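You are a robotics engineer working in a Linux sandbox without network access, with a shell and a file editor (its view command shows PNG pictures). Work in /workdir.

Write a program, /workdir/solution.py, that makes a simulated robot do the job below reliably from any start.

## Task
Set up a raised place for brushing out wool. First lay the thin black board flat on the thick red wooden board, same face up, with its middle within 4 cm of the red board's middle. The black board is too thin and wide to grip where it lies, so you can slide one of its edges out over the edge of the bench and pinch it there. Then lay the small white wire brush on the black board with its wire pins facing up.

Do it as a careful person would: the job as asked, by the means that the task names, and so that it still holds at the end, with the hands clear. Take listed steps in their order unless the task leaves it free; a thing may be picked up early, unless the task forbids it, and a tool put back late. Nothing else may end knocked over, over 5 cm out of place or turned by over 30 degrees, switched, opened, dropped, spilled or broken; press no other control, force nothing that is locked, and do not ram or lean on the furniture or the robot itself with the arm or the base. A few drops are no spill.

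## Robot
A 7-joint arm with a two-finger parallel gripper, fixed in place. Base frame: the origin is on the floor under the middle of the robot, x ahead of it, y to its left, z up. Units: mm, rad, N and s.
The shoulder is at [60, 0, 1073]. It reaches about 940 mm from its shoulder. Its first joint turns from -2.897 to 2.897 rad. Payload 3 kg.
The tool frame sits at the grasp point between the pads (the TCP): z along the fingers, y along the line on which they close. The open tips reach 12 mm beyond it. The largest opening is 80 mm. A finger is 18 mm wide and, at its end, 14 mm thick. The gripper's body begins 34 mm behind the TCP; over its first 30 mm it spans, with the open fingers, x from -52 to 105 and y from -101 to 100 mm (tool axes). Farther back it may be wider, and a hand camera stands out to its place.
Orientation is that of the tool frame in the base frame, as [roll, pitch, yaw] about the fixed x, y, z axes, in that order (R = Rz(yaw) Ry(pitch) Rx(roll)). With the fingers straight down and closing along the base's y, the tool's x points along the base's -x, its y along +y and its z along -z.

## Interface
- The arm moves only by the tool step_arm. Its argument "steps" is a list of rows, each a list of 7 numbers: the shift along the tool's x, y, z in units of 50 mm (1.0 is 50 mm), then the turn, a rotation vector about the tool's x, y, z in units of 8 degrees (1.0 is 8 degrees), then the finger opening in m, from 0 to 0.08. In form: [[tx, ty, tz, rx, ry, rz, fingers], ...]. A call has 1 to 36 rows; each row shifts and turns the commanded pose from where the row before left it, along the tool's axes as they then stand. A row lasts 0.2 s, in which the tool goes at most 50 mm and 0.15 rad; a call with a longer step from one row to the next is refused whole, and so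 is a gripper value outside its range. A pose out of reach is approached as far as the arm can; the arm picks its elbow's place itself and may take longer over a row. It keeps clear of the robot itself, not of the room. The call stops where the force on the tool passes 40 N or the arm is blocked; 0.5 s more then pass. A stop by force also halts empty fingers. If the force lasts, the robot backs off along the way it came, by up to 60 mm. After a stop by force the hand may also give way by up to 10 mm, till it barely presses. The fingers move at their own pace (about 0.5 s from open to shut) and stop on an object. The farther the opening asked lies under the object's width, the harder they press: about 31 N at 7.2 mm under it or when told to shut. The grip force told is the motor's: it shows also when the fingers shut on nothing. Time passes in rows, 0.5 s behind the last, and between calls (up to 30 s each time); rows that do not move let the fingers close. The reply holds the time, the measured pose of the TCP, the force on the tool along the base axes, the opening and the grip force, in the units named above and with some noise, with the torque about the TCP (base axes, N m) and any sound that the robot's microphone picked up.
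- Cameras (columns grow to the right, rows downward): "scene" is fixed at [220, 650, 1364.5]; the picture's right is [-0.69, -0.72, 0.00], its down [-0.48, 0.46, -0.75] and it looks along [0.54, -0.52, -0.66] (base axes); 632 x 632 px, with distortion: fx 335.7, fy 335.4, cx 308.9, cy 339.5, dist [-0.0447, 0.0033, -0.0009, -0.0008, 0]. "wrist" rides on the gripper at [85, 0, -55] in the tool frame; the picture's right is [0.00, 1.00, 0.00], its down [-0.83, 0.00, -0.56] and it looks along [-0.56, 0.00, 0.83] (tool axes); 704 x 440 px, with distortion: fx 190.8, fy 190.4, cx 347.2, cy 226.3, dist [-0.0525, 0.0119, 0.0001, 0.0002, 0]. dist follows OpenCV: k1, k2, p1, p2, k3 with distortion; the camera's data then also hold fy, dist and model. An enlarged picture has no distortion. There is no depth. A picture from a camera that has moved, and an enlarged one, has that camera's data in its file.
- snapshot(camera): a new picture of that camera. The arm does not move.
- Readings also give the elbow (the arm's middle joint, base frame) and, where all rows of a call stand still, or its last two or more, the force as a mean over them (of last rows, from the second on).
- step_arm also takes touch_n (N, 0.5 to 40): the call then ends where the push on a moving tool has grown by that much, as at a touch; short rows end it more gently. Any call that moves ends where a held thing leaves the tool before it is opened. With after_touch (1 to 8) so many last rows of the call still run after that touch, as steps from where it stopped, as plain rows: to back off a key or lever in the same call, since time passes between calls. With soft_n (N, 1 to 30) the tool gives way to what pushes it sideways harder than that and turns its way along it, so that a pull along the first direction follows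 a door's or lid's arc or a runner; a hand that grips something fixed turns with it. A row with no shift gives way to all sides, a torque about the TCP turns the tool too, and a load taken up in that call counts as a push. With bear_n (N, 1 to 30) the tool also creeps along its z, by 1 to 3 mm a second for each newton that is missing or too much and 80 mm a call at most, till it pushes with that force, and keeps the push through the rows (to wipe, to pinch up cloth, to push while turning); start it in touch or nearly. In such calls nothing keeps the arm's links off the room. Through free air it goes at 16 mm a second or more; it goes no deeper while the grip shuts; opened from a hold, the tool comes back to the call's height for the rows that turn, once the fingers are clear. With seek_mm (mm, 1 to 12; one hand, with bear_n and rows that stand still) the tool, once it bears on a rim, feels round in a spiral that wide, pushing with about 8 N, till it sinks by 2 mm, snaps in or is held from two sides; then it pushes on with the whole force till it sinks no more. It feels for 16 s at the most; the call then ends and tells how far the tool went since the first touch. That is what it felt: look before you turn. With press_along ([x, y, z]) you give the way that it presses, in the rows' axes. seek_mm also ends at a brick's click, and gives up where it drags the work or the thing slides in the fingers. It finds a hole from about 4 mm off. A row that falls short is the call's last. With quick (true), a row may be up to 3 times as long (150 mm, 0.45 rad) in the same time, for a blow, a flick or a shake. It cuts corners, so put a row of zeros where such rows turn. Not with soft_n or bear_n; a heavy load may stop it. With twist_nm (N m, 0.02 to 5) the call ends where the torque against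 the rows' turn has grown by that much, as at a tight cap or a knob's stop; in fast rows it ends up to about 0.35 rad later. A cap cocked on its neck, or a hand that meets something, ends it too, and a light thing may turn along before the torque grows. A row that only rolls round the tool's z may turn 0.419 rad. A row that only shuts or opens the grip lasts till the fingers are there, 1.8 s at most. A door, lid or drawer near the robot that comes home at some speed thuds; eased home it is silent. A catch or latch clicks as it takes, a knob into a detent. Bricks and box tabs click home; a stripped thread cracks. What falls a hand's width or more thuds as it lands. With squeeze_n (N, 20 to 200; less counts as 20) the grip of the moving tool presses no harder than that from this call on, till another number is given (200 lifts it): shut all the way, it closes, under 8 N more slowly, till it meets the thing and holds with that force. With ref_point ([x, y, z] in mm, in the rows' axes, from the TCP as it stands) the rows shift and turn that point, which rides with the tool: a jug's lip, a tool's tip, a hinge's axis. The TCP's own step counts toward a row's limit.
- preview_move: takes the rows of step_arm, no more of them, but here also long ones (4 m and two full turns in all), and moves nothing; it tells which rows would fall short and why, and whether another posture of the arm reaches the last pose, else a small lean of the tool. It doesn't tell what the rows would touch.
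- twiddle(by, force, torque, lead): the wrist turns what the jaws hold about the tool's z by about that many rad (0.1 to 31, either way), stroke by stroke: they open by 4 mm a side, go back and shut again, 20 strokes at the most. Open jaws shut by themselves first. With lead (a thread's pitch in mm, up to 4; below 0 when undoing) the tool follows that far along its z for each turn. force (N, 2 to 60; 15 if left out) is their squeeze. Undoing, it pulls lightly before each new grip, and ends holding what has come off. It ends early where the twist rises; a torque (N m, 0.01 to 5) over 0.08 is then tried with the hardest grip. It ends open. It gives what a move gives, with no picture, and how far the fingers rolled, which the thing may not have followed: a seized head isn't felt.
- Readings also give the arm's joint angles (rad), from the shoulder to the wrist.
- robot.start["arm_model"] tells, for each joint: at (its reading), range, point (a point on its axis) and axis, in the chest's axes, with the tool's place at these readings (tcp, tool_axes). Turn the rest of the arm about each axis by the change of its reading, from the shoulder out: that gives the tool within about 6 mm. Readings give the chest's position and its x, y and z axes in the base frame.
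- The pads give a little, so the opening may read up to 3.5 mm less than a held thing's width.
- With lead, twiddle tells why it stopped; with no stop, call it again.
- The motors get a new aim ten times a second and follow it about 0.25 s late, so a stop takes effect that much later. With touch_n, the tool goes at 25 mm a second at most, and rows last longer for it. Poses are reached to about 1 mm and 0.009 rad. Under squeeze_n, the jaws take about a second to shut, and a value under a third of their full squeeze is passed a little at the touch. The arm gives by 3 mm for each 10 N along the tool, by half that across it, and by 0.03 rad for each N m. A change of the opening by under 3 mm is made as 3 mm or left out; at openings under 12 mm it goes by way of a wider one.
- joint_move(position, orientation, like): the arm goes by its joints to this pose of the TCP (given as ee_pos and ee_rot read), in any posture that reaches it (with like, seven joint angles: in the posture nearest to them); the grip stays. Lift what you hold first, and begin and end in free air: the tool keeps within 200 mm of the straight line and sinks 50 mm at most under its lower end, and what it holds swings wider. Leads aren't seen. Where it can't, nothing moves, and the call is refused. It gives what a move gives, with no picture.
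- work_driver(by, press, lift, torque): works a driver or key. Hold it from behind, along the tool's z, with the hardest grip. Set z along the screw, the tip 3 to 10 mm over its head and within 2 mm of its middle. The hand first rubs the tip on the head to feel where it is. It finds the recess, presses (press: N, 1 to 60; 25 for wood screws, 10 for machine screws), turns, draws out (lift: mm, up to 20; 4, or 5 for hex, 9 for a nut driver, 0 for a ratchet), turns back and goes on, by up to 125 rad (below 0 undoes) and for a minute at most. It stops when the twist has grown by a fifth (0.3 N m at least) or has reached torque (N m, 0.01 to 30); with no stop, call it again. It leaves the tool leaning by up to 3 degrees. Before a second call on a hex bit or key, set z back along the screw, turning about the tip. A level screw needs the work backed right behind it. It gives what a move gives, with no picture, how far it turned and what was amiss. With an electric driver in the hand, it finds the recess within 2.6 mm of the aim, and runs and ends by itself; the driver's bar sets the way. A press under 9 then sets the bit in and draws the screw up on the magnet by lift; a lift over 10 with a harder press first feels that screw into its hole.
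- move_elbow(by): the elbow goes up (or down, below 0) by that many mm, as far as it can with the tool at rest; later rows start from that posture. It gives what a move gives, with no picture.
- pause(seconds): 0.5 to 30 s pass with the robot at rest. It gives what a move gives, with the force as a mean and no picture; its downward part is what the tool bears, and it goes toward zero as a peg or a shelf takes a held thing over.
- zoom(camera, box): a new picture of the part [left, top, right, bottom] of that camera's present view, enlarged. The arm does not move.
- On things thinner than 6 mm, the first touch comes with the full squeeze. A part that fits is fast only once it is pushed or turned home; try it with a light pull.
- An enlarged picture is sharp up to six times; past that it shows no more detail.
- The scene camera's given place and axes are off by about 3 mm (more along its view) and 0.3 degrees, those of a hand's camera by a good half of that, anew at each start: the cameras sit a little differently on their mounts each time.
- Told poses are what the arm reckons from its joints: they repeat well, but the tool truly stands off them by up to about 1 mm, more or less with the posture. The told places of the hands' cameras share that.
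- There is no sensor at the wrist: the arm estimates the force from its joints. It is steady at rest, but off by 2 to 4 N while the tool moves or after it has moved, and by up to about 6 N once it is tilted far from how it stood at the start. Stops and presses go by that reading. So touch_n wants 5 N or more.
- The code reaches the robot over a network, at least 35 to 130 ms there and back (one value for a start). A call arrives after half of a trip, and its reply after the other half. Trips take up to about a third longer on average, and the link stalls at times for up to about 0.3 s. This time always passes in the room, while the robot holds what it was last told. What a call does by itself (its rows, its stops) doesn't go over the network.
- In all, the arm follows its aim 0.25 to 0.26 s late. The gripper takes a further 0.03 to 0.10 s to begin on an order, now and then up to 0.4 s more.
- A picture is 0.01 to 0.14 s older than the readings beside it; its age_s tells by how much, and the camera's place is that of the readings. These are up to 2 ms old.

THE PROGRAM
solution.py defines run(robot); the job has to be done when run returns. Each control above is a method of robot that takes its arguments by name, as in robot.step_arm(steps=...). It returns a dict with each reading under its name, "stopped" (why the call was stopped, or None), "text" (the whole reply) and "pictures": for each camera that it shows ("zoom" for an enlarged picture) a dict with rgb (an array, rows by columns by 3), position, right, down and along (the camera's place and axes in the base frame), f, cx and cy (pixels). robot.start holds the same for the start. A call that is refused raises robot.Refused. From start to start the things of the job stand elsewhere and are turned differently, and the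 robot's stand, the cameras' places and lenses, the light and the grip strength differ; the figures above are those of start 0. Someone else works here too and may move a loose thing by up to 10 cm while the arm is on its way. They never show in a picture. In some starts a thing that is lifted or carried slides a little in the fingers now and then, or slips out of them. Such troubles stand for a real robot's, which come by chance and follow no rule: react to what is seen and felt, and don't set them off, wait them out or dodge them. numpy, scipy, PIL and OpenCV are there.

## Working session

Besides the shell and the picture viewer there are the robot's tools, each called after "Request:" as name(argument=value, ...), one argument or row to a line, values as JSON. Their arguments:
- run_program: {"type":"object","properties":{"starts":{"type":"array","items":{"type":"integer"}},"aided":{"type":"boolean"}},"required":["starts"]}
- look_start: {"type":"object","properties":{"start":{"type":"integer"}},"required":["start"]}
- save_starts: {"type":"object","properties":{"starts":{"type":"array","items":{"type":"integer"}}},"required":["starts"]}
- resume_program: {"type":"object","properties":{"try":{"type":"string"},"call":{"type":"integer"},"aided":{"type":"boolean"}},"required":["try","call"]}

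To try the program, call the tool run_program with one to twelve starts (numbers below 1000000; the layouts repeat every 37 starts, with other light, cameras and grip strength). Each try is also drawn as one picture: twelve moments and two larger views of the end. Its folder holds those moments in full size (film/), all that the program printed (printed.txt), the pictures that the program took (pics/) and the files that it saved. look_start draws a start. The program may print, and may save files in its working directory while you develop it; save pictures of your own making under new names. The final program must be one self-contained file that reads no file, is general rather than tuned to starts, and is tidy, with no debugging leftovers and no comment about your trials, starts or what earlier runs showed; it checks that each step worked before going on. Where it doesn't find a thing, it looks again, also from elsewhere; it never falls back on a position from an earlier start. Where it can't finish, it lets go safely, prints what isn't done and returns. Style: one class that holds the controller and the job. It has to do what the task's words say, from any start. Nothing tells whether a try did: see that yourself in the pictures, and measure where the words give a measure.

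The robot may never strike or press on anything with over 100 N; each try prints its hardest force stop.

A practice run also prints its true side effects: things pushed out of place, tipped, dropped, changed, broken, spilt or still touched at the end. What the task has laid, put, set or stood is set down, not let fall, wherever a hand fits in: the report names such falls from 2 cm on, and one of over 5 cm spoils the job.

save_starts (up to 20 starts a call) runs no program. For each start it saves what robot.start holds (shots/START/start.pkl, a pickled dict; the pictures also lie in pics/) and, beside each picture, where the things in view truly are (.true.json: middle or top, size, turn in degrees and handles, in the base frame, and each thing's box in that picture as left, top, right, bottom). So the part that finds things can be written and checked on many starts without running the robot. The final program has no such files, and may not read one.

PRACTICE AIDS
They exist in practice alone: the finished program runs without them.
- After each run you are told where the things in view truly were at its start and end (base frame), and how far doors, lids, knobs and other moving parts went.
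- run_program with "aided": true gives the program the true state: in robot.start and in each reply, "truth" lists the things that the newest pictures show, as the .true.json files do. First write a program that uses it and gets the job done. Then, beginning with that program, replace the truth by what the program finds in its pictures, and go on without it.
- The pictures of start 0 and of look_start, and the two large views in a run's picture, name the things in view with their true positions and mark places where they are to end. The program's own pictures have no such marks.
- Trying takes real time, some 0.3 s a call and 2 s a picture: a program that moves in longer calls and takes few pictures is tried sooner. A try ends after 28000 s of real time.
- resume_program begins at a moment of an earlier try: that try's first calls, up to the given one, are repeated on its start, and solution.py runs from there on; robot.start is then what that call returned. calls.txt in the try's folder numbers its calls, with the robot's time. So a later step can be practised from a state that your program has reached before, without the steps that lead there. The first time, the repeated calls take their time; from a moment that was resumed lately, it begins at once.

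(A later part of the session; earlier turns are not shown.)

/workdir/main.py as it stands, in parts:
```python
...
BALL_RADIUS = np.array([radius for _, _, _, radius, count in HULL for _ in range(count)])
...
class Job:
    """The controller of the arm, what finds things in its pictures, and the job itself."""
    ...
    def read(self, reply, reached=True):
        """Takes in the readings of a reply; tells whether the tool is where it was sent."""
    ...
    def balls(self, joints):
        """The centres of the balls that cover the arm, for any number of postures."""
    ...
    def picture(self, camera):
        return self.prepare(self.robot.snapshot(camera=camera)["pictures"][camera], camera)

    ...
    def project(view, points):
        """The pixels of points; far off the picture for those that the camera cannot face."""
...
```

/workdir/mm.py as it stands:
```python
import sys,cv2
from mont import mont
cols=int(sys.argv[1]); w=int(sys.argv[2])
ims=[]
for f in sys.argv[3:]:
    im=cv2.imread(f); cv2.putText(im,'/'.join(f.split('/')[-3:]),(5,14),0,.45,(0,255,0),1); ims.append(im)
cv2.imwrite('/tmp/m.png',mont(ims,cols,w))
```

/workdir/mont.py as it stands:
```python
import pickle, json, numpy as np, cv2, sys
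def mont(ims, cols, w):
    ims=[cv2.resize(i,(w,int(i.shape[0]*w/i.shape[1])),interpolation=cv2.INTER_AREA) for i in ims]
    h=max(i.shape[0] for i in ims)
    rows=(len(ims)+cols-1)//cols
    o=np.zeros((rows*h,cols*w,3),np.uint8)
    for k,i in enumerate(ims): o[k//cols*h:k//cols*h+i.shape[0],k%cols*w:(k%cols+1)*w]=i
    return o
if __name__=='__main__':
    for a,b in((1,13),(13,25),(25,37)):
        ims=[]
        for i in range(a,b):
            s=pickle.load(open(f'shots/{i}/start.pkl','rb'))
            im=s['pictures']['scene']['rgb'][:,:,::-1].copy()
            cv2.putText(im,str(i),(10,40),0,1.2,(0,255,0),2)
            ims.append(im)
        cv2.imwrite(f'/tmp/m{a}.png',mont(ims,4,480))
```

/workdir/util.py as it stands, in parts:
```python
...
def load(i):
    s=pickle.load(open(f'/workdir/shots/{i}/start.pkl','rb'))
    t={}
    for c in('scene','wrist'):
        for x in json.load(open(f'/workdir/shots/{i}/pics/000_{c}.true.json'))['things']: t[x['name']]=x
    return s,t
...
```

Request:
run_program(
  starts=[0,3,4,6,11,27],
  aided=true,
)

```text
start 0: the program ran to its end; ended at 165 s after 97 calls; force stops 0; side effects: none; picture: runs/010_start0/film.png
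truly, at the start (base frame, mm): black sorting board middle [665.0, 170.0, 803.0], turned -45.0 degrees; red wooden board middle [459.0, 417.0, 809.0], turned 45.0 degrees; wire slicker brush middle [774.0, 400.0, 812.0], turned 45.0 degrees
truly, at the end (base frame, mm): black sorting board middle [457.0, 416.0, 821.0], turned -45.0 degrees; red wooden board middle [459.0, 417.0, 809.0], turned 45.0 degrees; wire slicker brush middle [457.0, 420.0, 837.0], turned 45.0 degrees; cross-tip screwdriver middle [515.0, 600.0, 813.0], turned -41.0 degrees; thin gap gauge middle [553.0, 653.0, 807.0], turned -48.0 degrees; hand brush middle [597.0, 781.0, 839.0], turned -39.0 degrees; wool scale tare button middle [352.0, 776.0, 819.0], slid to -0.0 (shut 0.0, open 2.0)
truly, parts that move: tool drawer slides from 0 (shut) to 300 (open) mm: 0 at the start, 0 to 0 on the way, 0 at the end; wool scale tare button slides from 0 (shut) to 2 (open) mm: -0 at the start, -0 to -0 on the way, -0 at the end; small drum turns from 0 (shut) to 360 (open) degrees: 0 at the start, 0 to 0 on the way, 0 at the end; pulley side front block screw turns from 0 (shut) to 360 (open) degrees: -0 at the start, -0 to -0 on the way, -0 at the end; card drawer slides from 0 (shut) to 300 (open) mm: 0 at the start, 0 to 0 on the way, 0 at the end; pulley side rear cap screw turns from 0 (shut) to 360 (open) degrees: -0 at the start, -0 to -0 on the way, -0 at the end; pulley side bearing block slides from -2 (shut) to 4 (open) mm: 0.1 at the start, 0.1 to 0.1 on the way, 0.1 at the end
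Done.

start 3: the program ran to its end; ended at 93 s after 60 calls; force stops 1, the hardest at 40 N; side effects: none; picture: runs/010_start3/film.png
truly, at the start (base frame, mm): black sorting board middle [665.0, 170.0, 803.0], turned -45.0 degrees; red wooden board middle [459.0, 417.0, 809.0], turned 45.0 degrees; wire slicker brush middle [774.0, 400.0, 812.0], turned 45.0 degrees; cross-tip screwdriver middle [515.0, 600.0, 813.0], turned -41.0 degrees
truly, at the end (base frame, mm): black sorting board middle [457.0, 417.0, 821.0], turned -45.0 degrees; red wooden board middle [459.0, 417.0, 809.0], turned 45.0 degrees; wire slicker brush middle [456.0, 416.0, 837.0], turned 44.0 degrees; cross-tip screwdriver middle [515.0, 600.0, 813.0], turned -41.0 degrees; thin gap gauge middle [553.0, 653.0, 807.0], turned -48.0 degrees; tool drawer middle [417.0, 545.0, 695.0], slid to 0.0 (shut 0.0, open 300.0); hand brush middle [597.0, 781.0, 839.0], turned -39.0 degrees; wool scale tare button middle [352.0, 776.0, 819.0], slid to -0.0 (shut 0.0, open 2.0)
truly, parts that move: tool drawer slides from 0 (shut) to 300 (open) mm: 0 at the start, 0 to 0 on the way, 0 at the end; wool scale tare button slides from 0 (shut) to 2 (open) mm: -0 at the start, -0 to -0 on the way, -0 at the end; card drawer slides from 0 (shut) to 300 (open) mm: 0 at the start, 0 to 0 on the way, 0 at the end; small drum turns from 0 (shut) to 360 (open) degrees: 0 at the start, 0 to 0 on the way, 0 at the end; pulley side rear cap screw turns from 0 (shut) to 360 (open) degrees: -0 at the start, -0 to -0 on the way, -0 at the end; pulley side front block screw turns from 0 (shut) to 360 (open) degrees: -0 at the start, -0 to -0 on the way, -0 at the end; pulley side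 bearing block slides from -2 (shut) to 4 (open) mm: 0.1 at the start, 0.1 to 0.1 on the way, 0.1 at the end
Done.

start 4: the program ran to its end; ended at 114 s after 75 calls; force stops 0; side effects: none; picture: runs/010_start4/film.png
truly, at the start (base frame, mm): black sorting board middle [665.0, 241.0, 803.0], turned -45.0 degrees; red wooden board middle [459.0, 488.0, 809.0], turned 45.0 degrees; wire slicker brush middle [774.0, 471.0, 812.0], turned 45.0 degrees; tool drawer middle [417.0, 616.0, 695.0], slid to 0.0 (shut 0.0, open 300.0); cross-tip screwdriver middle [515.0, 671.0, 813.0], turned -41.0 degrees; wool scale tare button middle [352.0, 847.0, 819.0], slid to -0.0 (shut 0.0, open 2.0)
truly, at the end (base frame, mm): black sorting board middle [457.0, 488.0, 821.0], turned -45.0 degrees; red wooden board middle [459.0, 488.0, 809.0], turned 45.0 degrees; wire slicker brush middle [457.0, 485.0, 837.0], turned 45.0 degrees; cross-tip screwdriver middle [515.0, 671.0, 813.0], turned -41.0 degrees; thin gap gauge middle [553.0, 724.0, 807.0], turned -48.0 degrees; tool drawer middle [417.0, 616.0, 695.0], slid to 0.0 (shut 0.0, open 300.0); hand brush middle [597.0, 852.0, 839.0], turned -39.0 degrees; wool scale tare button middle [352.0, 847.0, 819.0], slid to -0.0 (shut 0.0, open 2.0)
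truly, parts that move: tool drawer slides from 0 (shut) to 300 (open) mm: 0 at the start, 0 to 0 on the way, 0 at the end; wool scale tare button slides from 0 (shut) to 2 (open) mm: -0 at the start, -0 to -0 on the way, -0 at the end; card drawer slides from 0 (shut) to 300 (open) mm: 0 at the start, 0 to 0 on the way, 0 at the end; small drum turns from 0 (shut) to 360 (open) degrees: 0 at the start, 0 to 0 on the way, 0 at the end; pulley side front cap screw turns from 0 (shut) to 360 (open) degrees: -0 at the start, -0 to -0 on the way, -0 at the end; pulley side rear cap screw turns from 0 (shut) to 360 (open) degrees: -0 at the start, -0 to -0 on the way, -0 at the end; pulley side front block screw turns from 0 (shut) to 360 (open) degrees: -0 at the start, -0 to -0 on the way, -0 at the end; pulley side bearing block slides from -2 (shut) to 4 (open) mm: 0.1 at the start, 0.1 to 0.1 on the way, 0.1 at the end
Done.

start 6: the program ran to its end; ended at 98 s after 66 calls; force stops 0; side effects: none; picture: runs/010_start6/film.png
truly, at the start (base frame, mm): black sorting board middle [488.0, 134.0, 803.0], turned -45.0 degrees; red wooden board middle [283.0, 382.0, 809.0], turned 45.0 degrees; wire slicker brush middle [598.0, 364.0, 812.0], turned 45.0 degrees
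truly, at the end (base frame, mm): black sorting board middle [284.0, 381.0, 821.0], turned -45.0 degrees; red wooden board middle [283.0, 382.0, 809.0], turned 45.0 degrees; wire slicker brush middle [284.0, 381.0, 837.0], turned 46.0 degrees; cross-tip screwdriver middle [338.0, 565.0, 813.0], turned -41.0 degrees; thin gap gauge middle [377.0, 617.0, 807.0], turned -48.0 degrees; hand brush middle [421.0, 746.0, 839.0], turned -39.0 degrees; wool scale tare button middle [176.0, 740.0, 819.0], slid to -0.0 (shut 0.0, open 2.0)
truly, parts that move: wool scale tare button slides from 0 (shut) to 2 (open) mm: -0 at the start, -0 to -0 on the way, -0 at the end; small drum turns from 0 (shut) to 360 (open) degrees: 0 at the start, 0 to 0 on the way, 0 at the end; tool drawer slides from 0 (shut) to 300 (open) mm: 0 at the start, 0 to 0 on the way, 0 at the end; card drawer slides from 0 (shut) to 300 (open) mm: 0 at the start, 0 to 0 on the way, 0 at the end; pulley side bearing block slides from -2 (shut) to 4 (open) mm: 0.1 at the start, 0.1 to 0.1 on the way, 0.1 at the end; pulley side front block screw turns from 0 (shut) to 360 (open) degrees: -0 at the start, -0 to -0 on the way, -0 at the end
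Done.

start 11: the program ran to its end; ended at 96 s after 66 calls; force stops 0; side effects: none; picture: runs/010_start11/film.png
truly, at the start (base frame, mm): black sorting board middle [488.0, 134.0, 803.0], turned -45.0 degrees; red wooden board middle [283.0, 382.0, 809.0], turned 45.0 degrees; wire slicker brush middle [598.0, 364.0, 812.0], turned 45.0 degrees; cross-tip screwdriver middle [338.0, 565.0, 813.0], turned -41.0 degrees; thin gap gauge middle [377.0, 617.0, 807.0], turned -48.0 degrees; wool scale tare button middle [176.0, 740.0, 819.0], slid to -0.0 (shut 0.0, open 2.0); tool drawer middle [241.0, 509.0, 695.0], slid to 0.0 (shut 0.0, open 300.0); hand brush middle [421.0, 746.0, 839.0], turned -39.0 degrees; wool scale middle [191.0, 841.0, 809.0], turned -41.0 degrees
truly, at the end (base frame, mm): black sorting board middle [283.0, 382.0, 821.0], turned -45.0 degrees; red wooden board middle [283.0, 382.0, 809.0], turned 45.0 degrees; wire slicker brush middle [284.0, 384.0, 837.0], turned 45.0 degrees; cross-tip screwdriver middle [338.0, 565.0, 813.0], turned -41.0 degrees; thin gap gauge middle [377.0, 617.0, 807.0], turned -48.0 degrees; tool drawer middle [241.0, 509.0, 695.0], slid to 0.0 (shut 0.0, open 300.0); hand brush middle [421.0, 746.0, 839.0], turned -39.0 degrees; wool scale tare button middle [176.0, 740.0, 819.0], slid to -0.0 (shut 0.0, open 2.0)
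truly, parts that move: wool scale tare button slides from 0 (shut) to 2 (open) mm: -0 at the start, -0 to -0 on the way, -0 at the end; tool drawer slides from 0 (shut) to 300 (open) mm: 0 at the start, 0 to 0 on the way, 0 at the end; card drawer slides from 0 (shut) to 300 (open) mm: 0 at the start, 0 to 0 on the way, 0 at the end; small drum turns from 0 (shut) to 360 (open) degrees: 0 at the start, 0 to 0 on the way, 0 at the end; wing drawer slides from 0 (shut) to 300 (open) mm: 0 at the start, 0 to 0 on the way, 0 at the end; pulley side front block screw turns from 0 (shut) to 360 (open) degrees: -0 at the start, -0 to -0 on the way, -0 at the end; pulley side bearing block slides from -2 (shut) to 4 (open) mm: 0.1 at the start, 0.1 to 0.1 on the way, 0.1 at the end; pulley side rear block screw turns from 0 (shut) to 360 (open) degrees: -0 at the start, -0 to -0 on the way, -0 at the end
Done.

start 27: the program ran to its end; ended at 102 s after 72 calls; force stops 0; side effects: none; picture: runs/010_start27/film.png
truly, at the start (base frame, mm): black sorting board middle [488.0, 205.0, 803.0], turned -45.0 degrees; red wooden board middle [283.0, 453.0, 809.0], turned 45.0 degrees; wire slicker brush middle [597.0, 435.0, 812.0], turned 45.0 degrees; card drawer middle [594.0, 227.0, 695.0], slid to 0.0 (shut 0.0, open 300.0)
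truly, at the end (base frame, mm): black sorting board middle [282.0, 456.0, 821.0], turned -45.0 degrees; red wooden board middle [283.0, 453.0, 809.0], turned 45.0 degrees; wire slicker brush middle [280.0, 458.0, 837.0], turned 46.0 degrees; cross-tip screwdriver middle [338.0, 636.0, 813.0], turned -41.0 degrees; thin gap gauge middle [377.0, 688.0, 807.0], turned -48.0 degrees; hand brush middle [421.0, 817.0, 839.0], turned -39.0 degrees; wool scale tare button middle [176.0, 811.0, 819.0], slid to -0.0 (shut 0.0, open 2.0)
truly, parts that move: card drawer slides from 0 (shut) to 300 (open) mm: 0 at the start, 0 to 0 on the way, 0 at the end; pulley side front cap screw turns from 0 (shut) to 360 (open) degrees: -0 at the start, -0 to -0 on the way, -0 at the end; small drum turns from 0 (shut) to 360 (open) degrees: 0 at the start, 0 to 0 on the way, 0 at the end; pulley side front block screw turns from 0 (shut) to 360 (open) degrees: -0 at the start, -0 to -0 on the way, -0 at the end; tool drawer slides from 0 (shut) to 300 (open) mm: 0 at the start, 0 to 0 on the way, 0 at the end; wool scale tare button slides from 0 (shut) to 2 (open) mm: -0 at the start, -0 to -0 on the way, -0 at the end; pulley side bearing block slides from -2 (shut) to 4 (open) mm: 0.1 at the start, 0.1 to 0.1 on the way, 0.1 at the end; pulley side rear block screw turns from 0 (shut) to 360 (open) degrees: -0 at the start, -0 to -0 on the way, -0 at the end
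Done.
```

```bash
cd /workdir && cp main.py main_v2.py && cat > lg.py <<'E'
import sys,re
# compact log: python3 lg.py RUNDIR [from to]
L=open(sys.argv[1]+'/log.txt').read().split('\n')
out=[]
for l in L:
    if '< fit' in l and '-f' not in sys.argv or 'snapshot' in l or l.startswith('   view') or 'see_boards True' in l or 'see_brush True' in l or 'lower_to True' in l: continue
    l=re.sub(r' +',' ',l).replace('np.float64','').replace('stopped in row','STOP').replace('the force on the tool changed by as much a','touch').replace('step_ ','')
    if '-q' not in sys.argv: l=re.sub(r'q\[.*?\]','',l)
    out.append(l[:210])
a=[int(x) for x in sys.argv[2:] if x.lstrip('-').isdigit()]
print('\n'.join(out[a[0]:a[1]] if a else out))
E
python3 lg.py runs/010_start3 -q
```

```text
> survey
 1 t4.1 [ 26.8 679. 1008.5] F[-0.8, -0.6, 1.3] gap 79.9/0.1 q[ 0.8 0.6 0.1 1.4 -0. 1.6 0. ] 
 < find_edge True
 edge 488.8 44.97 red-edge -0.7
 < survey True
 3 t7.2 [ 189.6 664.3 1009.6] F[-1.3, -0.2, 0.6] gap 79.9/0.0 q[ 0.6 0.6 -0. 1.4 -0.1 1.5 -0.2] 
 RED red [ 29.7 618.2 800.4] yaw 134.9 sh 1.00 iv 1.00 su 200 fr 0.5 ERR [ 0. -1.2 0.4] -0.1 tilt 0
 BLACK black [348.1 588.2 800.4] yaw 134.9 sh 1.00 iv 1.00 su 173 fr 2.1 ERR [-1.9 -2.2 0.4] -0.1 tilt 0 miss 319.7
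> slide_out
 5 t9.6 [349.2 695.1 882.9] F[-2.1, -0.8, 0.2] gap 79.9/0.0 q[ 0.4 0.7 -0. 1.5 0. 0.9 -0.4] 
 7 t10.8 [349.5 695. 838.1] F[0.7, 0.3, 0.8] gap 79.9/0.0 q[ 0.4 0.8 -0. 1.5 0. 0.9 -0.5] 
 8 t12.9 [348.9 694.8 812.5] F[0.7, 1.1, 1.1] gap 79.9/0.0 q[ 0.4 0.9 -0. 1.4 0. 0.8 -0.5] STOP 8: touch 
 9 t13.8 [348. 694.4 814.6] F[-0.7, 0.5, -0.3] gap 79.9/0.0 q[ 0.4 0.9 -0. 1.5 0. 0.8 -0.5] 
 10 t16.0 [348.2 626.2 814.8] F[1.0, 1.0, 0.3] gap 79.9/0.1 q[ 0.3 0.7 -0. 1.8 0. 0.7 -0.5] 
 11 t16.8 [348.5 631.6 814.7] F[-2.0, -1.1, -0.6] gap 79.9/0.1 q[ 0.3 0.7 -0. 1.7 0. 0.7 -0.5] 
 12 t17.8 [348.3 631.2 890. ] F[0.0, -0.6, 0.7] gap 79.9/0.1 q[ 0.3 0.6 -0. 1.8 0. 0.8 -0.5] 
 13 t19.8 [ 189. 663.6 1009.4] F[0.1, -0.4, -0.2] gap 79.9/0.0 q[ 0.6 0.6 -0. 1.4 -0.1 1.5 -0.2] 
 RED red [ 29.5 618.2 800.5] yaw 134.9 sh 1.00 iv 1.00 su 200 fr 0.5 ERR [-0.2 -1.3 0.5] -0.1 tilt 0
 BLACK black [348.6 527.6 800.5] yaw 135.3 sh 0.96 iv 1.00 su 157 fr 1.6 ERR [-1.4 -2. 0.5] 0.3 tilt 0 miss 331.7
 < plan_carry {'merit': 38.97, 'margin': 41.56, 'side': 1.0, 'pick': array([664.4, -17.1, 804. ]), 'put': array([435.8, 225.7, 821.5]), 'posture': array([-0.8, 1. , 0.5, 1.8, 1.2, 1.3, -1.1])}
> carry
 15 joint t23.7 [505.4 407.8 981. ] F[-0.8, 0.2, -1.1] gap 79.9/0.1 q[-1. 0.6 0.6 2. 1.2 1.4 -0.9] 
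 16 t25.3 [505.7 407.7 804.1] F[0.3, 0.4, 0.7] gap 40.0/0.1 q[-0.9 1. 0.5 1.8 1.1 1.3 -1.1] 
 17 t27.1 [481.3 457.9 804.1] F[0.7, -1.4, -1.1] gap 40.0/0.1 q[-0.8 1. 0.5 1.8 1.2 1.2 -1.1] 
 18 t28.5 [481.5 457.8 804. ] F[0.9, -1.4, -1.0] gap 5.9/40.7 q[-0.8 1. 0.5 1.8 1.2 1.2 -1.1] HELD [350. 529.6 803. ] y-45.0 tilt0 [800.0, 807.0]
 19 t30.1 [481.8 457.9 836.6] F[0.3, -0.8, -4.2] gap 5.9/41.0 q[-0.9 0.9 0.6 1.9 1.2 1.2 -1.1] HELD [350.7 530.3 835. ] y-45.0 tilt1 [831.0, 840.0]
 20 t31.3 [481.8 467.3 836.6] F[1.3, -0.9, -3.2] gap 5.9/41.2 q[-0.9 0.9 0.6 2. 1.4 1.1 -1.2] HELD [364.9 561.4 835. ] y-55.0 tilt1 [831.0, 840.0]
 21 t35.7 [148.6 467.3 836.6] F[0.3, -0.6, -2.5] gap 5.9/41.3 q[-0.9 0.8 0.9 2.7 2. 1.1 -1.9] HELD [ 32.5 561.4 836. ] y-55.0 tilt0 [831.0, 840.0]
 22 t37.1 [149.1 467.3 821.5] F[-0.1, -0.6, 0.5] gap 5.9/40.6 q[-0.9 0.9 0.8 2.6 2. 1.1 -1.9] HELD [ 32.5 561.4 821. ] y-55.0 tilt0 [818.0, 825.0]
 23 t38.5 [148.9 467.3 820.3] F[-0.5, -1.8, 0.5] gap 35.8/0.0 q[-0.9 0.9 0.8 2.6 2. 1.1 -1.9] 
 24 t40.0 [218.8 455.7 820.6] F[0.4, -1.1, 0.1] gap 35.8/0.1 q[-0.9 0.8 0.8 2.5 1.8 1.1 -1.7] 
 25 t42.4 [536.8 407.9 820.4] F[0.7, -0.3, -0.1] gap 35.8/0.1 q[-0.9 1. 0.5 1.8 1.3 1.3 -1.1] 
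 26 t44.0 [506.6 406.9 980.7] F[0.6, -0.3, -1.9] gap 35.8/0.0 q[-1. 0.6 0.6 2. 1.2 1.4 -0.9] 
 27 joint t47.5 [ 188.7 633.9 1010. ] F[0.5, -0.4, -1.2] gap 35.8/0.1 q[ 0.7 0.5 -0.1 1.6 -0. 1.5 -0.2] 
 RED red [ 29.8 618. 800.5] yaw 134.7 sh 0.99 iv 0.92 su 68 fr 0.7 ERR [ 0.1 -1.5 0.5] -0.3 tilt 0
 BLACK black [ 33.1 559.1 818.5] yaw 125.2 sh 0.86 iv 1.00 su 154 fr 1.9 ERR [ 0.6 -2.4 0.5] 0.2 tilt 0 miss 59.0
> centre
 29 t50.0 [ 14.8 453.5 900.6] F[1.0, -0.9, -0.4] gap 79.9/0.0 q[ 0.8 -0.1 0.1 2.7 -0. 0.5 0.2] 
 31 t51.2 [ 14.9 454.5 856.2] F[-1.0, 0.5, 0.8] gap 79.9/0.1 q[ 0.8 0.1 0.1 2.7 -0. 0.4 0.2] 
 32 t52.8 [ 14.7 454.7 832.5] F[1.2, -0.7, 0.6] gap 79.9/0.1 q[ 0.8 0.1 0.1 2.7 -0. 0.3 0.3] 
 33 t55.0 [ 28.8 521.7 832.2] F[-2.4, -1.0, -0.5] gap 79.9/0.0 q[ 0.8 0.3 0. 2.5 -0. 0.4 0.1] 
 34 t55.9 [ 29.1 516.8 832. ] F[-0.3, -0.1, -1.1] gap 79.9/0.1 q[ 0.8 0.3 0. 2.5 -0. 0.4 0.1] 
 35 t56.9 [ 29.6 515.8 890.3] F[0.7, 0.8, 0.0] gap 79.9/0.1 q[ 0.8 0.1 0. 2.5 -0. 0.6 0. ] 
 36 t58.6 [ 31.3 650. 1009.5] F[-1.7, -0.8, 0.0] gap 79.9/0.1 q[ 0.8 0.5 0.1 1.6 -0. 1.5 0. ] 
 RED red [ 29.4 618.1 800.5] yaw 134.9 sh 1.00 iv 0.97 su 21 fr 0.4 ERR [-0.3 -1.4 0.5] -0.1 tilt 0
 BLACK black [ 28.4 616.3 818.5] yaw 134.7 sh 0.99 iv 1.00 su 172 fr 1.9 ERR [ 0.1 -1.7 0.5] -0.3 tilt 0 miss 2.0
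> look_for_brush
 < see_brush False
 38 t61.5 [ 220.3 794.4 1005.5] F[-0.5, -0.6, -0.1] gap 79.9/0.1 q[ 0.5 0.9 0. 0.9 -0. 1.3 -0.2] 
 BRUSH white [265. 828. 800.5] yaw 314.7 sh 1.00 iv 1.00 su 85 fr -0.2 ERR [ 0.6 -2.1 1. ] -0.3 tilt 0 True
 < look_for_brush True
> lay_brush
> reach_brush
 < choose_grip {'spot': [-54.5, (-31.0)], 'heading': 1.57, 'lean': 0.0, 'width': 60.5, 'opening': 80.0, 'merit': -15.0}
 40 joint t66.9 [209.9 797. 970.5] F[-0.4, -1.0, -0.2] gap 79.9/0.1 q[ 0.4 0.9 0.4 1. -0.3 1.3 -3.2] 
 41 t68.1 [209.7 796.9 889.9] F[-1.9, -0.2, 0.6] gap 79.9/0.1 q[ 0.4 1. 0.3 1.1 -0.3 1.1 -3.2] 
 43 t69.9 [208.9 798.9 837.6] F[-0.1, -0.5, 0.0] gap 79.9/0.1 q[ 0.4 1.1 0.3 1.1 -0.3 1.1 -3.2] STOP 3: the force on the tool passed its limit at 
 45 t71.3 [208.8 798.5 888.1] F[0.6, 0.1, -1.8] gap 79.9/0.0 q[ 0.4 1. 0.4 1.1 -0.3 1.1 -3.2] 
 BRUSH white [203.5 828.4 800.5] yaw 314.2 sh 0.87 iv 1.00 su 72 fr -0.0 ERR [-0.9 0.3 1. ] 0.2 tilt 0 True
 < choose_grip {'spot': [-54.5, (-31.0)], 'heading': 1.57, 'lean': 0.0, 'width': 60.5, 'opening': 80.0, 'merit': -15.0}
 47 t72.8 [148.2 797.9 890.6] F[-0.3, -0.2, -1.5] gap 79.9/0.0 q[ 0.4 0.9 0.4 1.2 -0.3 1.1 -3.1] 
 49 t74.2 [147.6 797.5 839.4] F[-0.6, 0.4, 0.5] gap 79.9/0.0 q[ 0.4 1. 0.4 1.2 -0.3 1. -3.1] 
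 < reach_brush {'spot': [-54.5, (-31.0)], 'heading': 1.57, 'lean': 0.0, 'width': 60.5, 'opening': 80.0, 'merit': -15.0}
 51 t76.1 [147.8 797.3 815.6] F[-1.3, 0.8, 1.6] gap 79.9/0.1 q[ 0.4 1. 0.3 1.2 -0.4 1. -3.1] 
 52 t77.5 [147.8 797.3 815.5] F[-1.7, 0.8, 1.5] gap 60.1/40.4 q[ 0.4 1. 0.3 1.2 -0.4 1. -3.1] HELD [202.9 828. 813. ] y44.0 tilt0 [800.0, 825.0]
 53 t78.9 [148.3 797.4 854.6] F[-1.3, 0.6, -1.3] gap 60.1/41.1 q[ 0.4 1. 0.4 1.2 -0.3 1. -3.1] HELD [203.6 828.7 852. ] y44.0 tilt0 [839.0, 864.0]
 54 t82.1 [-26.7 585.4 855.6] F[-0.1, -0.4, -1.1] gap 60.1/40.9 q[ 0.4 0.4 0.5 2.2 -0.3 0.6 -2.8] HELD [ 28.3 616.6 852. ] y44.0 tilt0 [840.0, 865.0]
 55 t83.8 [-26.2 585.3 840. ] F[0.4, -1.7, 2.7] gap 60.1/41.2 q[ 0.4 0.4 0.5 2.2 -0.4 0.6 -2.8] STOP 4: touch HELD [ 28.3 616.6 837. ] y44.0 tilt0 [824.0, 850.0]
 56 t85.2 [-26.2 585.3 840. ] F[0.3, -1.9, 2.4] gap 79.9/0.1 q[ 0.4 0.4 0.5 2.2 -0.4 0.6 -2.8] 
 57 t86.5 [-25.8 585.3 880.1] F[-1.2, 0.6, -2.7] gap 79.9/0.0 q[ 0.4 0.3 0.5 2.2 -0.3 0.6 -2.8] 
 58 t87.7 [-26.4 585.3 970.6] F[0.8, 1.2, -0.6] gap 79.9/0.0 q[ 0.3 0.2 0.6 2.2 -0.1 0.8 -2.9] 
 59 joint t92.4 [ 28.8 677.7 1009.5] F[-0.8, 0.7, -0.4] gap 79.9/0.1 q[ 0.9 0.6 -0.1 1.4 0.1 1.5 -0. ] 
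 RED red [ 29.2 618.1 800.5] yaw 135.0 sh 1.00 iv 1.00 su 20 fr 0.5 ERR [-0.5 -1.4 0.5] -0.0 tilt 0
 BLACK black [ 28.1 616.4 818.5] yaw 134.7 sh 0.99 iv 1.00 su 172 fr 1.9 ERR [-0.2 -1.6 0.5] -0.3 tilt 0 miss 2.0
> look_for_brush
 BRUSH white [ 28.5 615. 824.5] yaw 314.3 sh 0.91 iv 1.00 su 62 fr -0.1 ERR [ 0.3 -1.6 0. ] 0.3 tilt 0 True
 < look_for_brush True
```

```bash
cd /workdir && python3 lg.py runs/010_start0 | grep -E "HELD|STOP|BRUSH|>|choose|False|None" | cut -c1-170; echo; for s in 4 6 11 27; do echo == $s; python3 lg.py runs/010_start$s | grep -E "STOP.*(left|limit|short|block)|BLACK|BRUSH|plan_carry \{|choose|False|REFUSED" | cut -c1-150; done
```

```text
> survey
> slide_out
 8 t15.9 [346.8 696.3 812.4] F[-0.4, -1.8, 0.5] gap 80.1/0.1  STOP 7: touch 
> carry
 18 t32.4 [481.3 463.4 803.6] F[0.0, -1.8, 2.7] gap 6.0/31.0  HELD [349.3 533.2 803. ] y-45.0 tilt0 [800.0, 807.0]
 19 t34.0 [481.3 463.5 836. ] F[0.3, -0.8, -0.7] gap 6.0/30.8  HELD [350. 533.9 835. ] y-45.0 tilt0 [832.0, 839.0]
 20 t35.3 [481.5 470.2 836.5] F[0.6, -1.5, -0.5] gap 6.0/30.9  HELD [364.9 562.9 836. ] y-55.0 tilt0 [833.0, 840.0]
 21 t39.8 [150.4 467.2 836.2] F[-0.9, -1.5, -0.2] gap 6.0/31.0  HELD [ 33.2 559.3 836. ] y-55.0 tilt0 [832.0, 839.0]
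 22 t41.2 [150. 467.9 821. ] F[1.3, -1.3, 3.7] gap 6.0/30.8  HELD [ 32.5 560. 822. ] y-55.0 tilt0 [818.0, 826.0]
> centre
> look_for_brush
 < see_brush False
 BRUSH white [264.7 828.3 800.4] yaw 315.1 sh 1.00 iv 1.00 su 85 fr -0.2 ERR [ 0.2 -1.9 0.9] 0.1 tilt 0 True
> lay_brush
> reach_brush
 < choose_grip {'spot': [-54.5, (-31.0)], 'heading': 1.57, 'lean': 0.0, 'width': 60.5, 'opening': 80.0, 'merit': -15.0}
 46 t81.6 [211.5 799.7 815. ] F[-2.1, 0.0, 1.1] gap 60.3/31.1  HELD [266.6 830.9 813. ] y46.0 tilt0 [800.0, 825.0]
 47 t83.0 [211.6 799.2 854. ] F[-1.2, -1.1, -0.9] gap 60.3/31.5  HELD [265.9 830.1 851. ] y46.0 tilt0 [839.0, 864.0]
 48 t85.3 [110.7 708.3 854.6] F[0.5, -1.1, 1.1] gap 0.0/23.1  STOP 7: the held thing left the tool; the commande HELD [200.1 774.3 812. ] y39.0 tilt0 [800.0, 825.0]
> look_for_brush
 BRUSH white [200.1 773. 800.4] yaw 309.1 sh 0.92 iv 0.67 su 61 fr -0.2 ERR [ 0. -1.3 0.9] 0.1 tilt 0 True
> lay_brush
> reach_brush
 < choose_grip {'spot': [(-4.0), 0], 'heading': 3.14, 'lean': 0.0, 'width': 30.0, 'opening': 54.0, 'merit': 2.4}
 60 t104.3 [196.7 775.7 815. ] F[0.2, -0.4, 0.4] gap 30.0/31.0  HELD [200.8 775. 813. ] y39.0 tilt0 [800.0, 825.0]
 61 t105.7 [197. 775.4 854.1] F[-1.0, 0.8, -1.4] gap 30.0/31.0  HELD [200.8 775. 851. ] y39.0 tilt0 [839.0, 864.0]
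 62 t107.5 [112.9 698.2 854.4] F[-0.6, 0.4, 1.4] gap 0.0/24.5  STOP 6: the held thing left the tool; the commande HELD [138.6 736.8 830. ] y48.0 tilt13 [804.0, 855.0]
> look_for_brush
 BRUSH white [137.7 732.5 815.8] yaw 316.8 sh 0.84 iv 0.89 su 68 fr 0.1 LEANS ERR [-0.9 -2.9 1.3] -1.2 tilt 18 True
> lay_brush
> reach_brush
 < choose_grip {'spot': [-54.5, (-31.0)], 'heading': 1.57, 'lean': 0.0, 'width': 60.5, 'opening': 80.0, 'merit': -17.16}
 74 t125.6 [ 86.5 701.5 839.7] F[0.7, -1.0, 0.3] gap 60.6/30.8  HELD [140. 736.8 827. ] y48.0 tilt18 [795.0, 858.0]
 75 t127.1 [ 86.3 701.6 878.6] F[0.8, -1.2, -0.3] gap 0.0/24.2  STOP 4: the held thing left the tool; the commande HELD [136.5 750.2 822. ] y52.0 tilt17 [788.0, 857.0]
> look_for_brush
 BRUSH white [136.4 745.1 813.4] yaw 319.0 sh 0.82 iv 0.84 su 61 fr -0.3 LEANS ERR [-0.1 -5.1 3.9] -3.0 tilt 17 True
> lay_brush
> reach_brush
 < choose_grip {'spot': [-54.5, (-31.0)], 'heading': 1.57, 'lean': 0.0, 'width': 60.5, 'opening': 80.0, 'merit': -15.0}
 87 t148.8 [ 86.4 712.8 836.9] F[-0.1, -0.7, 0.6] gap 60.9/30.8  HELD [137.2 750.9 822. ] y53.0 tilt17 [788.0, 856.0]
 88 t150.2 [ 86.8 713.1 875.7] F[-0.6, 0.1, -2.1] gap 60.9/31.0  HELD [137.2 750.9 861. ] y53.0 tilt17 [827.0, 895.0]
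 89 t152.5 [-26.2 584.8 875.9] F[1.1, -2.4, -1.7] gap 60.9/30.6  HELD [ 28.3 616.6 861. ] y46.0 tilt17 [827.0, 895.0]
 90 t154.2 [-26.9 585.3 858.8] F[-0.7, -0.3, -0.8] gap 60.9/30.7  STOP 6: touch HELD [ 27.6 617.3 847. ] y46.0 tilt13 [816.0, 877.0]
 91 t155.1 [-26.9 584.1 863. ] F[-1.1, -2.0, -2.5] gap 60.9/31.0  HELD [ 27.6 617.3 851. ] y46.0 tilt13 [820.0, 881.0]
 92 t156.5 [-27. 584.2 855.5] F[0.9, -0.1, 0.8] gap 60.9/30.8  STOP 4: touch HELD [ 27.6 617.3 845. ] y46.0 tilt11 [817.0, 872.0]
 < lower_to False
> look_for_brush
 BRUSH white [ 26.8 618.5 824.4] yaw 315.6 sh 0.96 iv 1.00 su 74 fr -0.0 ERR [ 0.7 -1.6 -0.1] 0.6 tilt 0 True

== 4
 BLACK black [299. 637.1 801.8] yaw 134.9 sh 0.97 iv 1.00 su 166 fr 2.8 ERR [-0.8 -3.5 1.8] -0.1 tilt 0 miss 319.7
 BLACK black [300.2 574.5 800. ] yaw 134.9 sh 0.95 iv 1.00 su 157 fr 2.0 ERR [ 0.4 -3.9 0. ] -0.1 tilt 0 miss 333.6
 < plan_carry {'merit': 38.38, 'margin': 40.96, 'side': 1.0, 'pick': array([662.3, 50. , 803.5]), 'put': array([433.9, 294.8, 821. ]), 'posture': arra
 BLACK black [-24. 603.7 818. ] yaw 128.7 sh 0.92 iv 1.00 su 162 fr 2.2 ERR [ 0.7 -2.3 0. ] -0.3 tilt 0 miss 64.4
 BLACK black [-20.6 665.5 818. ] yaw 134.7 sh 0.99 iv 1.00 su 172 fr 2.0 ERR [ 1.3 -2.7 0. ] -0.3 tilt 0 miss 1.9
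 < see_brush False
 BRUSH white [216.8 877.7 800. ] yaw 314.8 sh 1.00 iv 1.00 su 85 fr 0.1 ERR [ 2.6 -2.7 0.5] -0.2 tilt 0 True
 < choose_grip {'spot': [-54.5, (-32.94704790911304)], 'heading': 1.57, 'lean': 0.17, 'width': 60.5, 'opening': 80.0, 'merit': -19.36}
 BRUSH white [189.1 925. 800. ] yaw 314.4 sh 1.00 iv 1.00 su 85 fr -0.4 ERR [-1.1 0.8 0.5] -0.6 tilt 0 True
 < choose_grip {'spot': [-54.5, (-34.5614753069812)], 'heading': 1.57, 'lean': 0.35, 'width': 60.5, 'opening': 80.0, 'merit': -24.24}
 53 t77.5 [134.1 890.2 856.4] F[-0.1, 0.6, -0.2] gap 10.8/0.1  STOP 4: the held thing left the tool; the commande 
 BLACK black [-20.6 665.6 818. ] yaw 134.8 sh 0.99 iv 1.00 su 172 fr 2.0 ERR [ 1.3 -2.6 0. ] -0.2 tilt 0 miss 1.9
 < see_brush False
 BRUSH white [192.1 919.4 800. ] yaw 314.1 sh 1.00 iv 1.00 su 84 fr 0.1 ERR [ 1.9 -2. 0.5] 0.1 tilt 0 True
 < choose_grip {'spot': [-54.5, (-34.5614753069812)], 'heading': 1.57, 'lean': 0.35, 'width': 60.5, 'opening': 80.0, 'merit': -23.73}
 BLACK black [-20.8 665.8 818. ] yaw 134.8 sh 0.99 iv 1.00 su 172 fr 2.1 ERR [ 1.1 -2.4 0. ] -0.2 tilt 0 miss 2.0
 BRUSH white [-18.7 663.9 824. ] yaw 315.1 sh 0.91 iv 1.00 su 62 fr -0.4 ERR [ 1.1 -2.2 -0.5] 0.1 tilt 0 True
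== 6
 BLACK black [248.6 440.2 801. ] yaw 135.2 sh 0.74 iv 1.00 su 122 fr 3.0 ERR [-1.7 0.4 1. ] 0.2 tilt 0 miss 319.5
 BLACK black [249.6 380.7 800.4] yaw 135.7 sh 0.90 iv 1.00 su 132 fr 2.4 ERR [-1.5 -0.4 0.4] 0.7 tilt 0 miss 331.8
 < plan_carry {'merit': 31.9, 'margin': 39.28, 'side': 1.0, 'pick': array([491.6, -50.6, 803.9]), 'put': array([276.9, 171.1, 821.4]), 'posture': arra
 BLACK black [-42.5 407.7 818.4] yaw 125.7 sh 0.83 iv 1.00 su 146 fr 2.7 ERR [ 0.6 -0.3 0.4] -0.3 tilt 0 miss 67.3
 BLACK black [-55.1 469.9 818.4] yaw 134.9 sh 0.94 iv 1.00 su 152 fr 2.6 ERR [ 0.8 -0.3 0.4] -0.1 tilt 0 miss 14.1
 BLACK black [-68.2 469.5 818.4] yaw 135.2 sh 0.96 iv 1.00 su 163 fr 2.6 ERR [ 0.4 -0.7 0.4] 0.2 tilt 0 miss 1.4
 < see_brush False
 BRUSH white [165.7 680. 800.4] yaw 315.0 sh 1.00 iv 1.00 su 85 fr -0.1 ERR [ 0.2 -0.2 0.9] 0.0 tilt 0 True
 < choose_grip {'spot': [(-4.0), 0], 'heading': 3.14, 'lean': 0.0, 'width': 30.0, 'opening': 54.0, 'merit': 2.4}
 BLACK black [-68.5 469.4 818.4] yaw 135.2 sh 0.96 iv 1.00 su 161 fr 2.6 ERR [ 0.1 -0.9 0.4] 0.2 tilt 0 miss 1.5
 BRUSH white [-67.7 469.8 824.4] yaw 316.4 sh 1.00 iv 1.00 su 85 fr -0.8 ERR [ 0.9 -0.4 -0.1] 0.4 tilt 0 True
== 11
 BLACK black [248.4 441.1 802. ] yaw 135.0 sh 1.00 iv 1.00 su 173 fr 2.1 ERR [-1.9 1.2 2. ] -0.0 tilt 0 miss 319.9
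 BLACK black [248.5 383.3 800.2] yaw 135.1 sh 0.95 iv 1.00 su 152 fr 1.3 ERR [-1.1 0.8 0.2] 0.1 tilt 0 miss 331.9
 < plan_carry {'merit': 33.46, 'margin': 41.34, 'side': 1.0, 'pick': array([491.1, -48.5, 803.7]), 'put': array([277. , 175. , 821.2]), 'posture': arr
 BLACK black [-46.3 413.2 818.2] yaw 125.1 sh 0.85 iv 1.00 su 151 fr 1.5 ERR [-1. 0.2 0.2] 0.1 tilt 0 miss 62.5
 BLACK black [-56.6 471.7 818.2] yaw 134.7 sh 1.00 iv 1.00 su 174 fr 1.3 ERR [-0. 0.7 0.2] -0.3 tilt 0 miss 13.9
 BLACK black [-71.3 471.3 818.2] yaw 134.9 sh 1.00 iv 1.00 su 174 fr 1.5 ERR [-1.3 1.1 0.2] -0.1 tilt 0 miss 0.7
 < see_brush False
 BRUSH white [164.9 680.3 800.2] yaw 314.8 sh 1.00 iv 1.00 su 85 fr -0.4 ERR [-0.6 0. 0.7] -0.2 tilt 0 True
 < choose_grip {'spot': [(-4.0), 0], 'heading': 3.14, 'lean': 0.0, 'width': 30.0, 'opening': 54.0, 'merit': 2.4}
 BLACK black [-70.9 471.4 818.2] yaw 134.9 sh 1.00 iv 1.00 su 174 fr 1.4 ERR [-0.9 1.2 0.2] -0.1 tilt 0 miss 0.7
 BRUSH white [-70.9 472.8 824.2] yaw 315.5 sh 1.00 iv 1.00 su 85 fr -0.7 ERR [-0.1 0.5 -0.3] 0.5 tilt 0 True
== 27
 BLACK black [195.5 490.7 800.7] yaw 135.0 sh 0.99 iv 1.00 su 172 fr 2.7 ERR [-4.6 0.7 0.7] 0.0 tilt 0 miss 319.8
 BLACK black [195.3 431.9 800.6] yaw 135.0 sh 0.91 iv 1.00 su 150 fr 2.5 ERR [-4.8 1.3 0.6] 0.0 tilt 0 miss 330.9
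 < plan_carry {'merit': 30.99, 'margin': 39.53, 'side': 1.0, 'pick': array([487.8, 23.4, 804.1]), 'put': array([274.1, 245.5, 821.6]), 'posture': arra
 BLACK black [-96.7 458.7 818.6] yaw 125.0 sh 0.86 iv 1.00 su 147 fr 2.5 ERR [-2.6 -0.2 0.6] 0.0 tilt 0 miss 66.9
 BLACK black [-106.1 520.3 818.6] yaw 134.4 sh 0.99 iv 1.00 su 172 fr 2.3 ERR [-2.8 -0.1 0.6] 0.4 tilt 0 miss 17.1
 BLACK black [-125.9 521.3 818.6] yaw 134.8 sh 0.99 iv 1.00 su 172 fr 2.4 ERR [-2.8 -0.5 0.6] -0.2 tilt 0 miss 3.1
 < see_brush False
 BRUSH white [112.3 730.3 800.6] yaw 314.7 sh 1.00 iv 1.00 su 85 fr 0.4 ERR [-2.3 0.6 1.1] -0.3 tilt 0 True
 < choose_grip {'spot': [(-4.0), 0], 'heading': 3.14, 'lean': 0.0, 'width': 30.0, 'opening': 54.0, 'merit': 2.4}
 BRUSH white [ 41.7 700. 800.6] yaw 314.8 sh 0.84 iv 0.70 su 26 fr 1.1 ERR [-0.8 1.4 1.1] -0.2 tilt 0 True
 < choose_grip {'spot': [(-4.0), 0], 'heading': 3.14, 'lean': 0.0, 'width': 30.0, 'opening': 54.0, 'merit': 2.4}
 BLACK black [-126. 521.3 818.6] yaw 134.8 sh 0.99 iv 1.00 su 172 fr 2.4 ERR [-2.9 -0.5 0.6] -0.2 tilt 0 miss 3.1
 BRUSH white [-128.1 521.5 824.6] yaw 315.7 sh 0.98 iv 1.00 su 79 fr -0.1 ERR [-2.3 -0.4 0.1] -0.3 tilt 0 True
```

View /workdir/runs/010_start27/film.png

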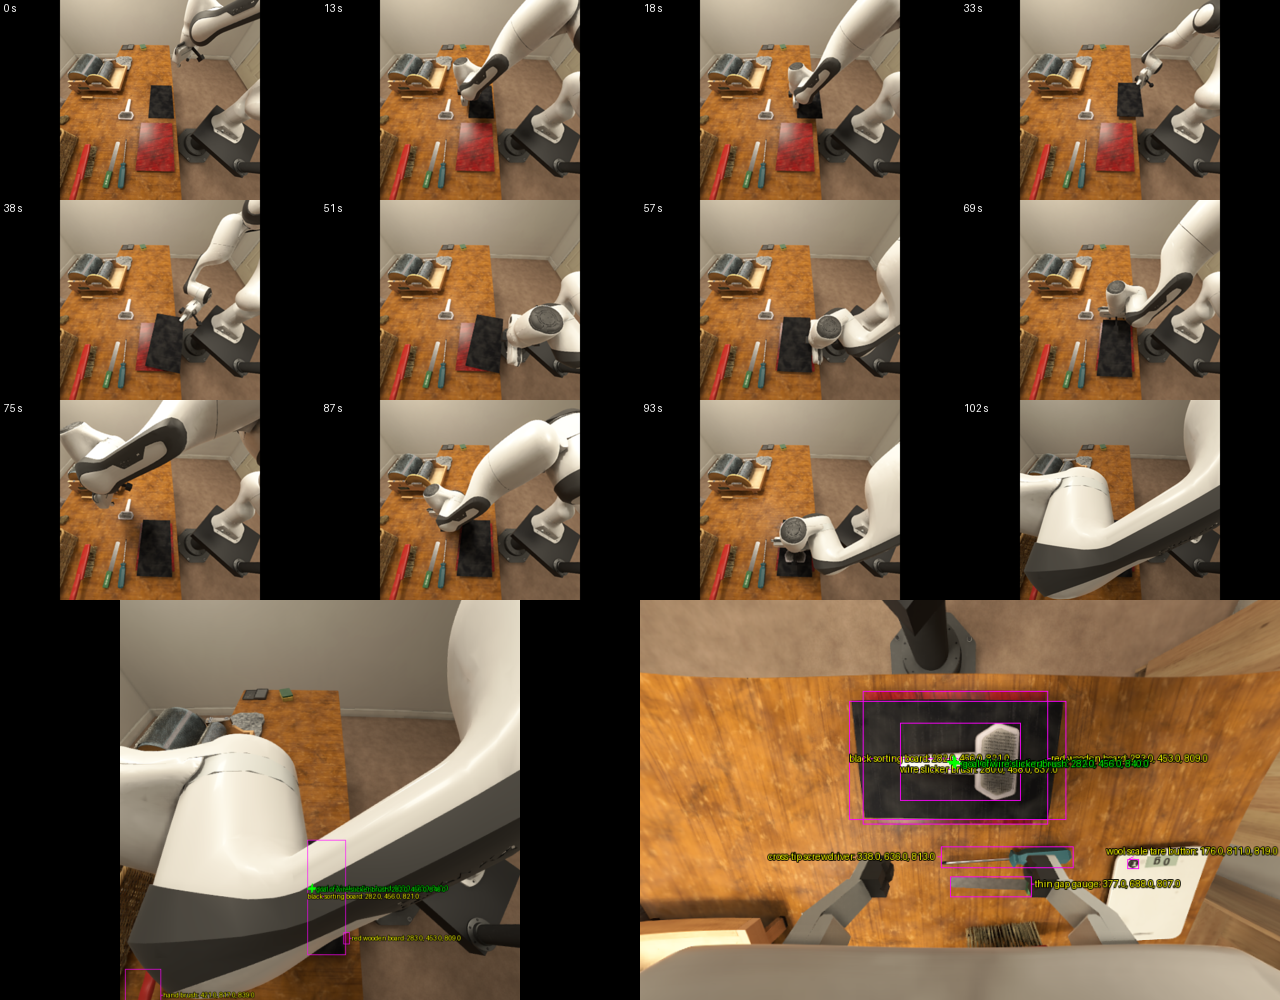

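```bash
cd /workdir && python3 - <<'E'
import main as M, numpy as np, re, glob, json
from util import *
j=M.Job.__new__(M.Job); j.shoulder=np.array([60,0,1073.])
print({i:np.round(load(i)[0]['pictures']['scene']['position']).tolist() for i in (0,1,2,4,6,27)})
for d in sorted(glob.glob('runs/010*')):
    cam=np.array(json.load(open(d+'/pics/000_scene.json'))['position'])
    Q=np.array([[float(x) for x in m.split()] for m in re.findall(r' q\[(.*?)\]',open(d+'/log.txt').read())])
    B=j.balls(Q); dc=(np.linalg.norm(B-cam,axis=-1)-M.BALL_RADIUS).min()
    seg=np.linspace([-160,173,cam[2]],cam,30); db=(np.linalg.norm(B[:,:,None]-seg,axis=-1)-M.BALL_RADIUS[:,None]).min()
    print(d,round(dc),round(db), sorted(set(re.findall(r'gap [\d.]+/(\d\d)',open(d+'/log.txt').read()))))
E
grep -l "" runs/010_start27/pics/*wrist.png | head -0; python3 mm.py 2 700 runs/010_start27/pics/000_wrist.png runs/010_start27/film/$(ls runs/010_start27/film | head -1)
```

```text
{0: [220.0, 650.0, 1364.0], 1: [400.0, -500.0, 1524.0], 2: [220.0, -650.0, 1524.0], 4: [400.0, -500.0, 1364.0], 6: [50.0, 650.0, 1524.0], 27: [220.0, 500.0, 1364.0]}
runs/010_start0 242 157 ['23', '24', '30', '31']
runs/010_start11 430 73 ['22', '23']
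runs/010_start27 46 25 ['22', '23']
runs/010_start3 454 154 ['40', '41']
runs/010_start4 277 12 ['24', '25']
runs/010_start6 344 144 ['36', '37']
```

View /tmp/m.png

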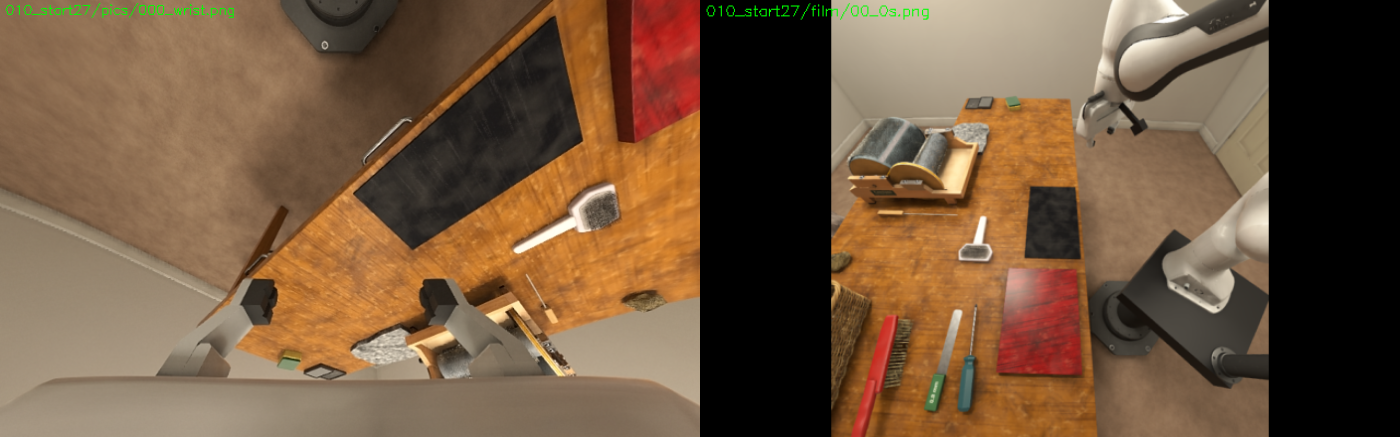

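```bash
cd /workdir && python3 - <<'E'
import main as M, numpy as np, cv2
from util import *
from mont import mont
from collections import Counter
C={i:tuple(np.round(load(i)[0]['pictures']['scene']['position'],-1).astype(int).tolist()) for i in range(37)}
print(Counter(C.values()))
ims=[]
for i in (1,4,2,6):
    p=load(i)[0]['pictures']['scene']; im=p['rgb'][:,:,::-1].copy()
    pts=np.array([[x,y,740] for x,y in ((163,227),(-163,227),(-163,-127),(163,-127))])
    uv,z=project(p,pts); cv2.polylines(im,[uv.astype(np.int32)],True,(0,255,0),1)
    uv,z=project(p,np.array([[-160,173,z] for z in range(740,1300,40)])); 
    for u,k in zip(uv,z):
        if k>0: cv2.circle(im,tuple(u.astype(int).tolist()),2,(0,255,255),-1)
    ims.append(im)
cv2.imwrite('/tmp/m.png',mont(ims,2,600))
E
```

```text
Counter({(220, 650, 1360): 6, (50, 650, 1360): 5, (400, -500, 1520): 3, (50, -650, 1520): 3, (400, -500, 1360): 2, (50, 650, 1520): 2, (400, -650, 1520): 2, (220, 500, 1360): 2, (400, -650, 1360): 2, (400, 650, 1360): 2, (50, 500, 1360): 2, (220, -650, 1520): 1, (400, 650, 1520): 1, (50, -500, 1360): 1, (220, -500, 1520): 1, (220, 650, 1520): 1, (50, 500, 1520): 1})
```

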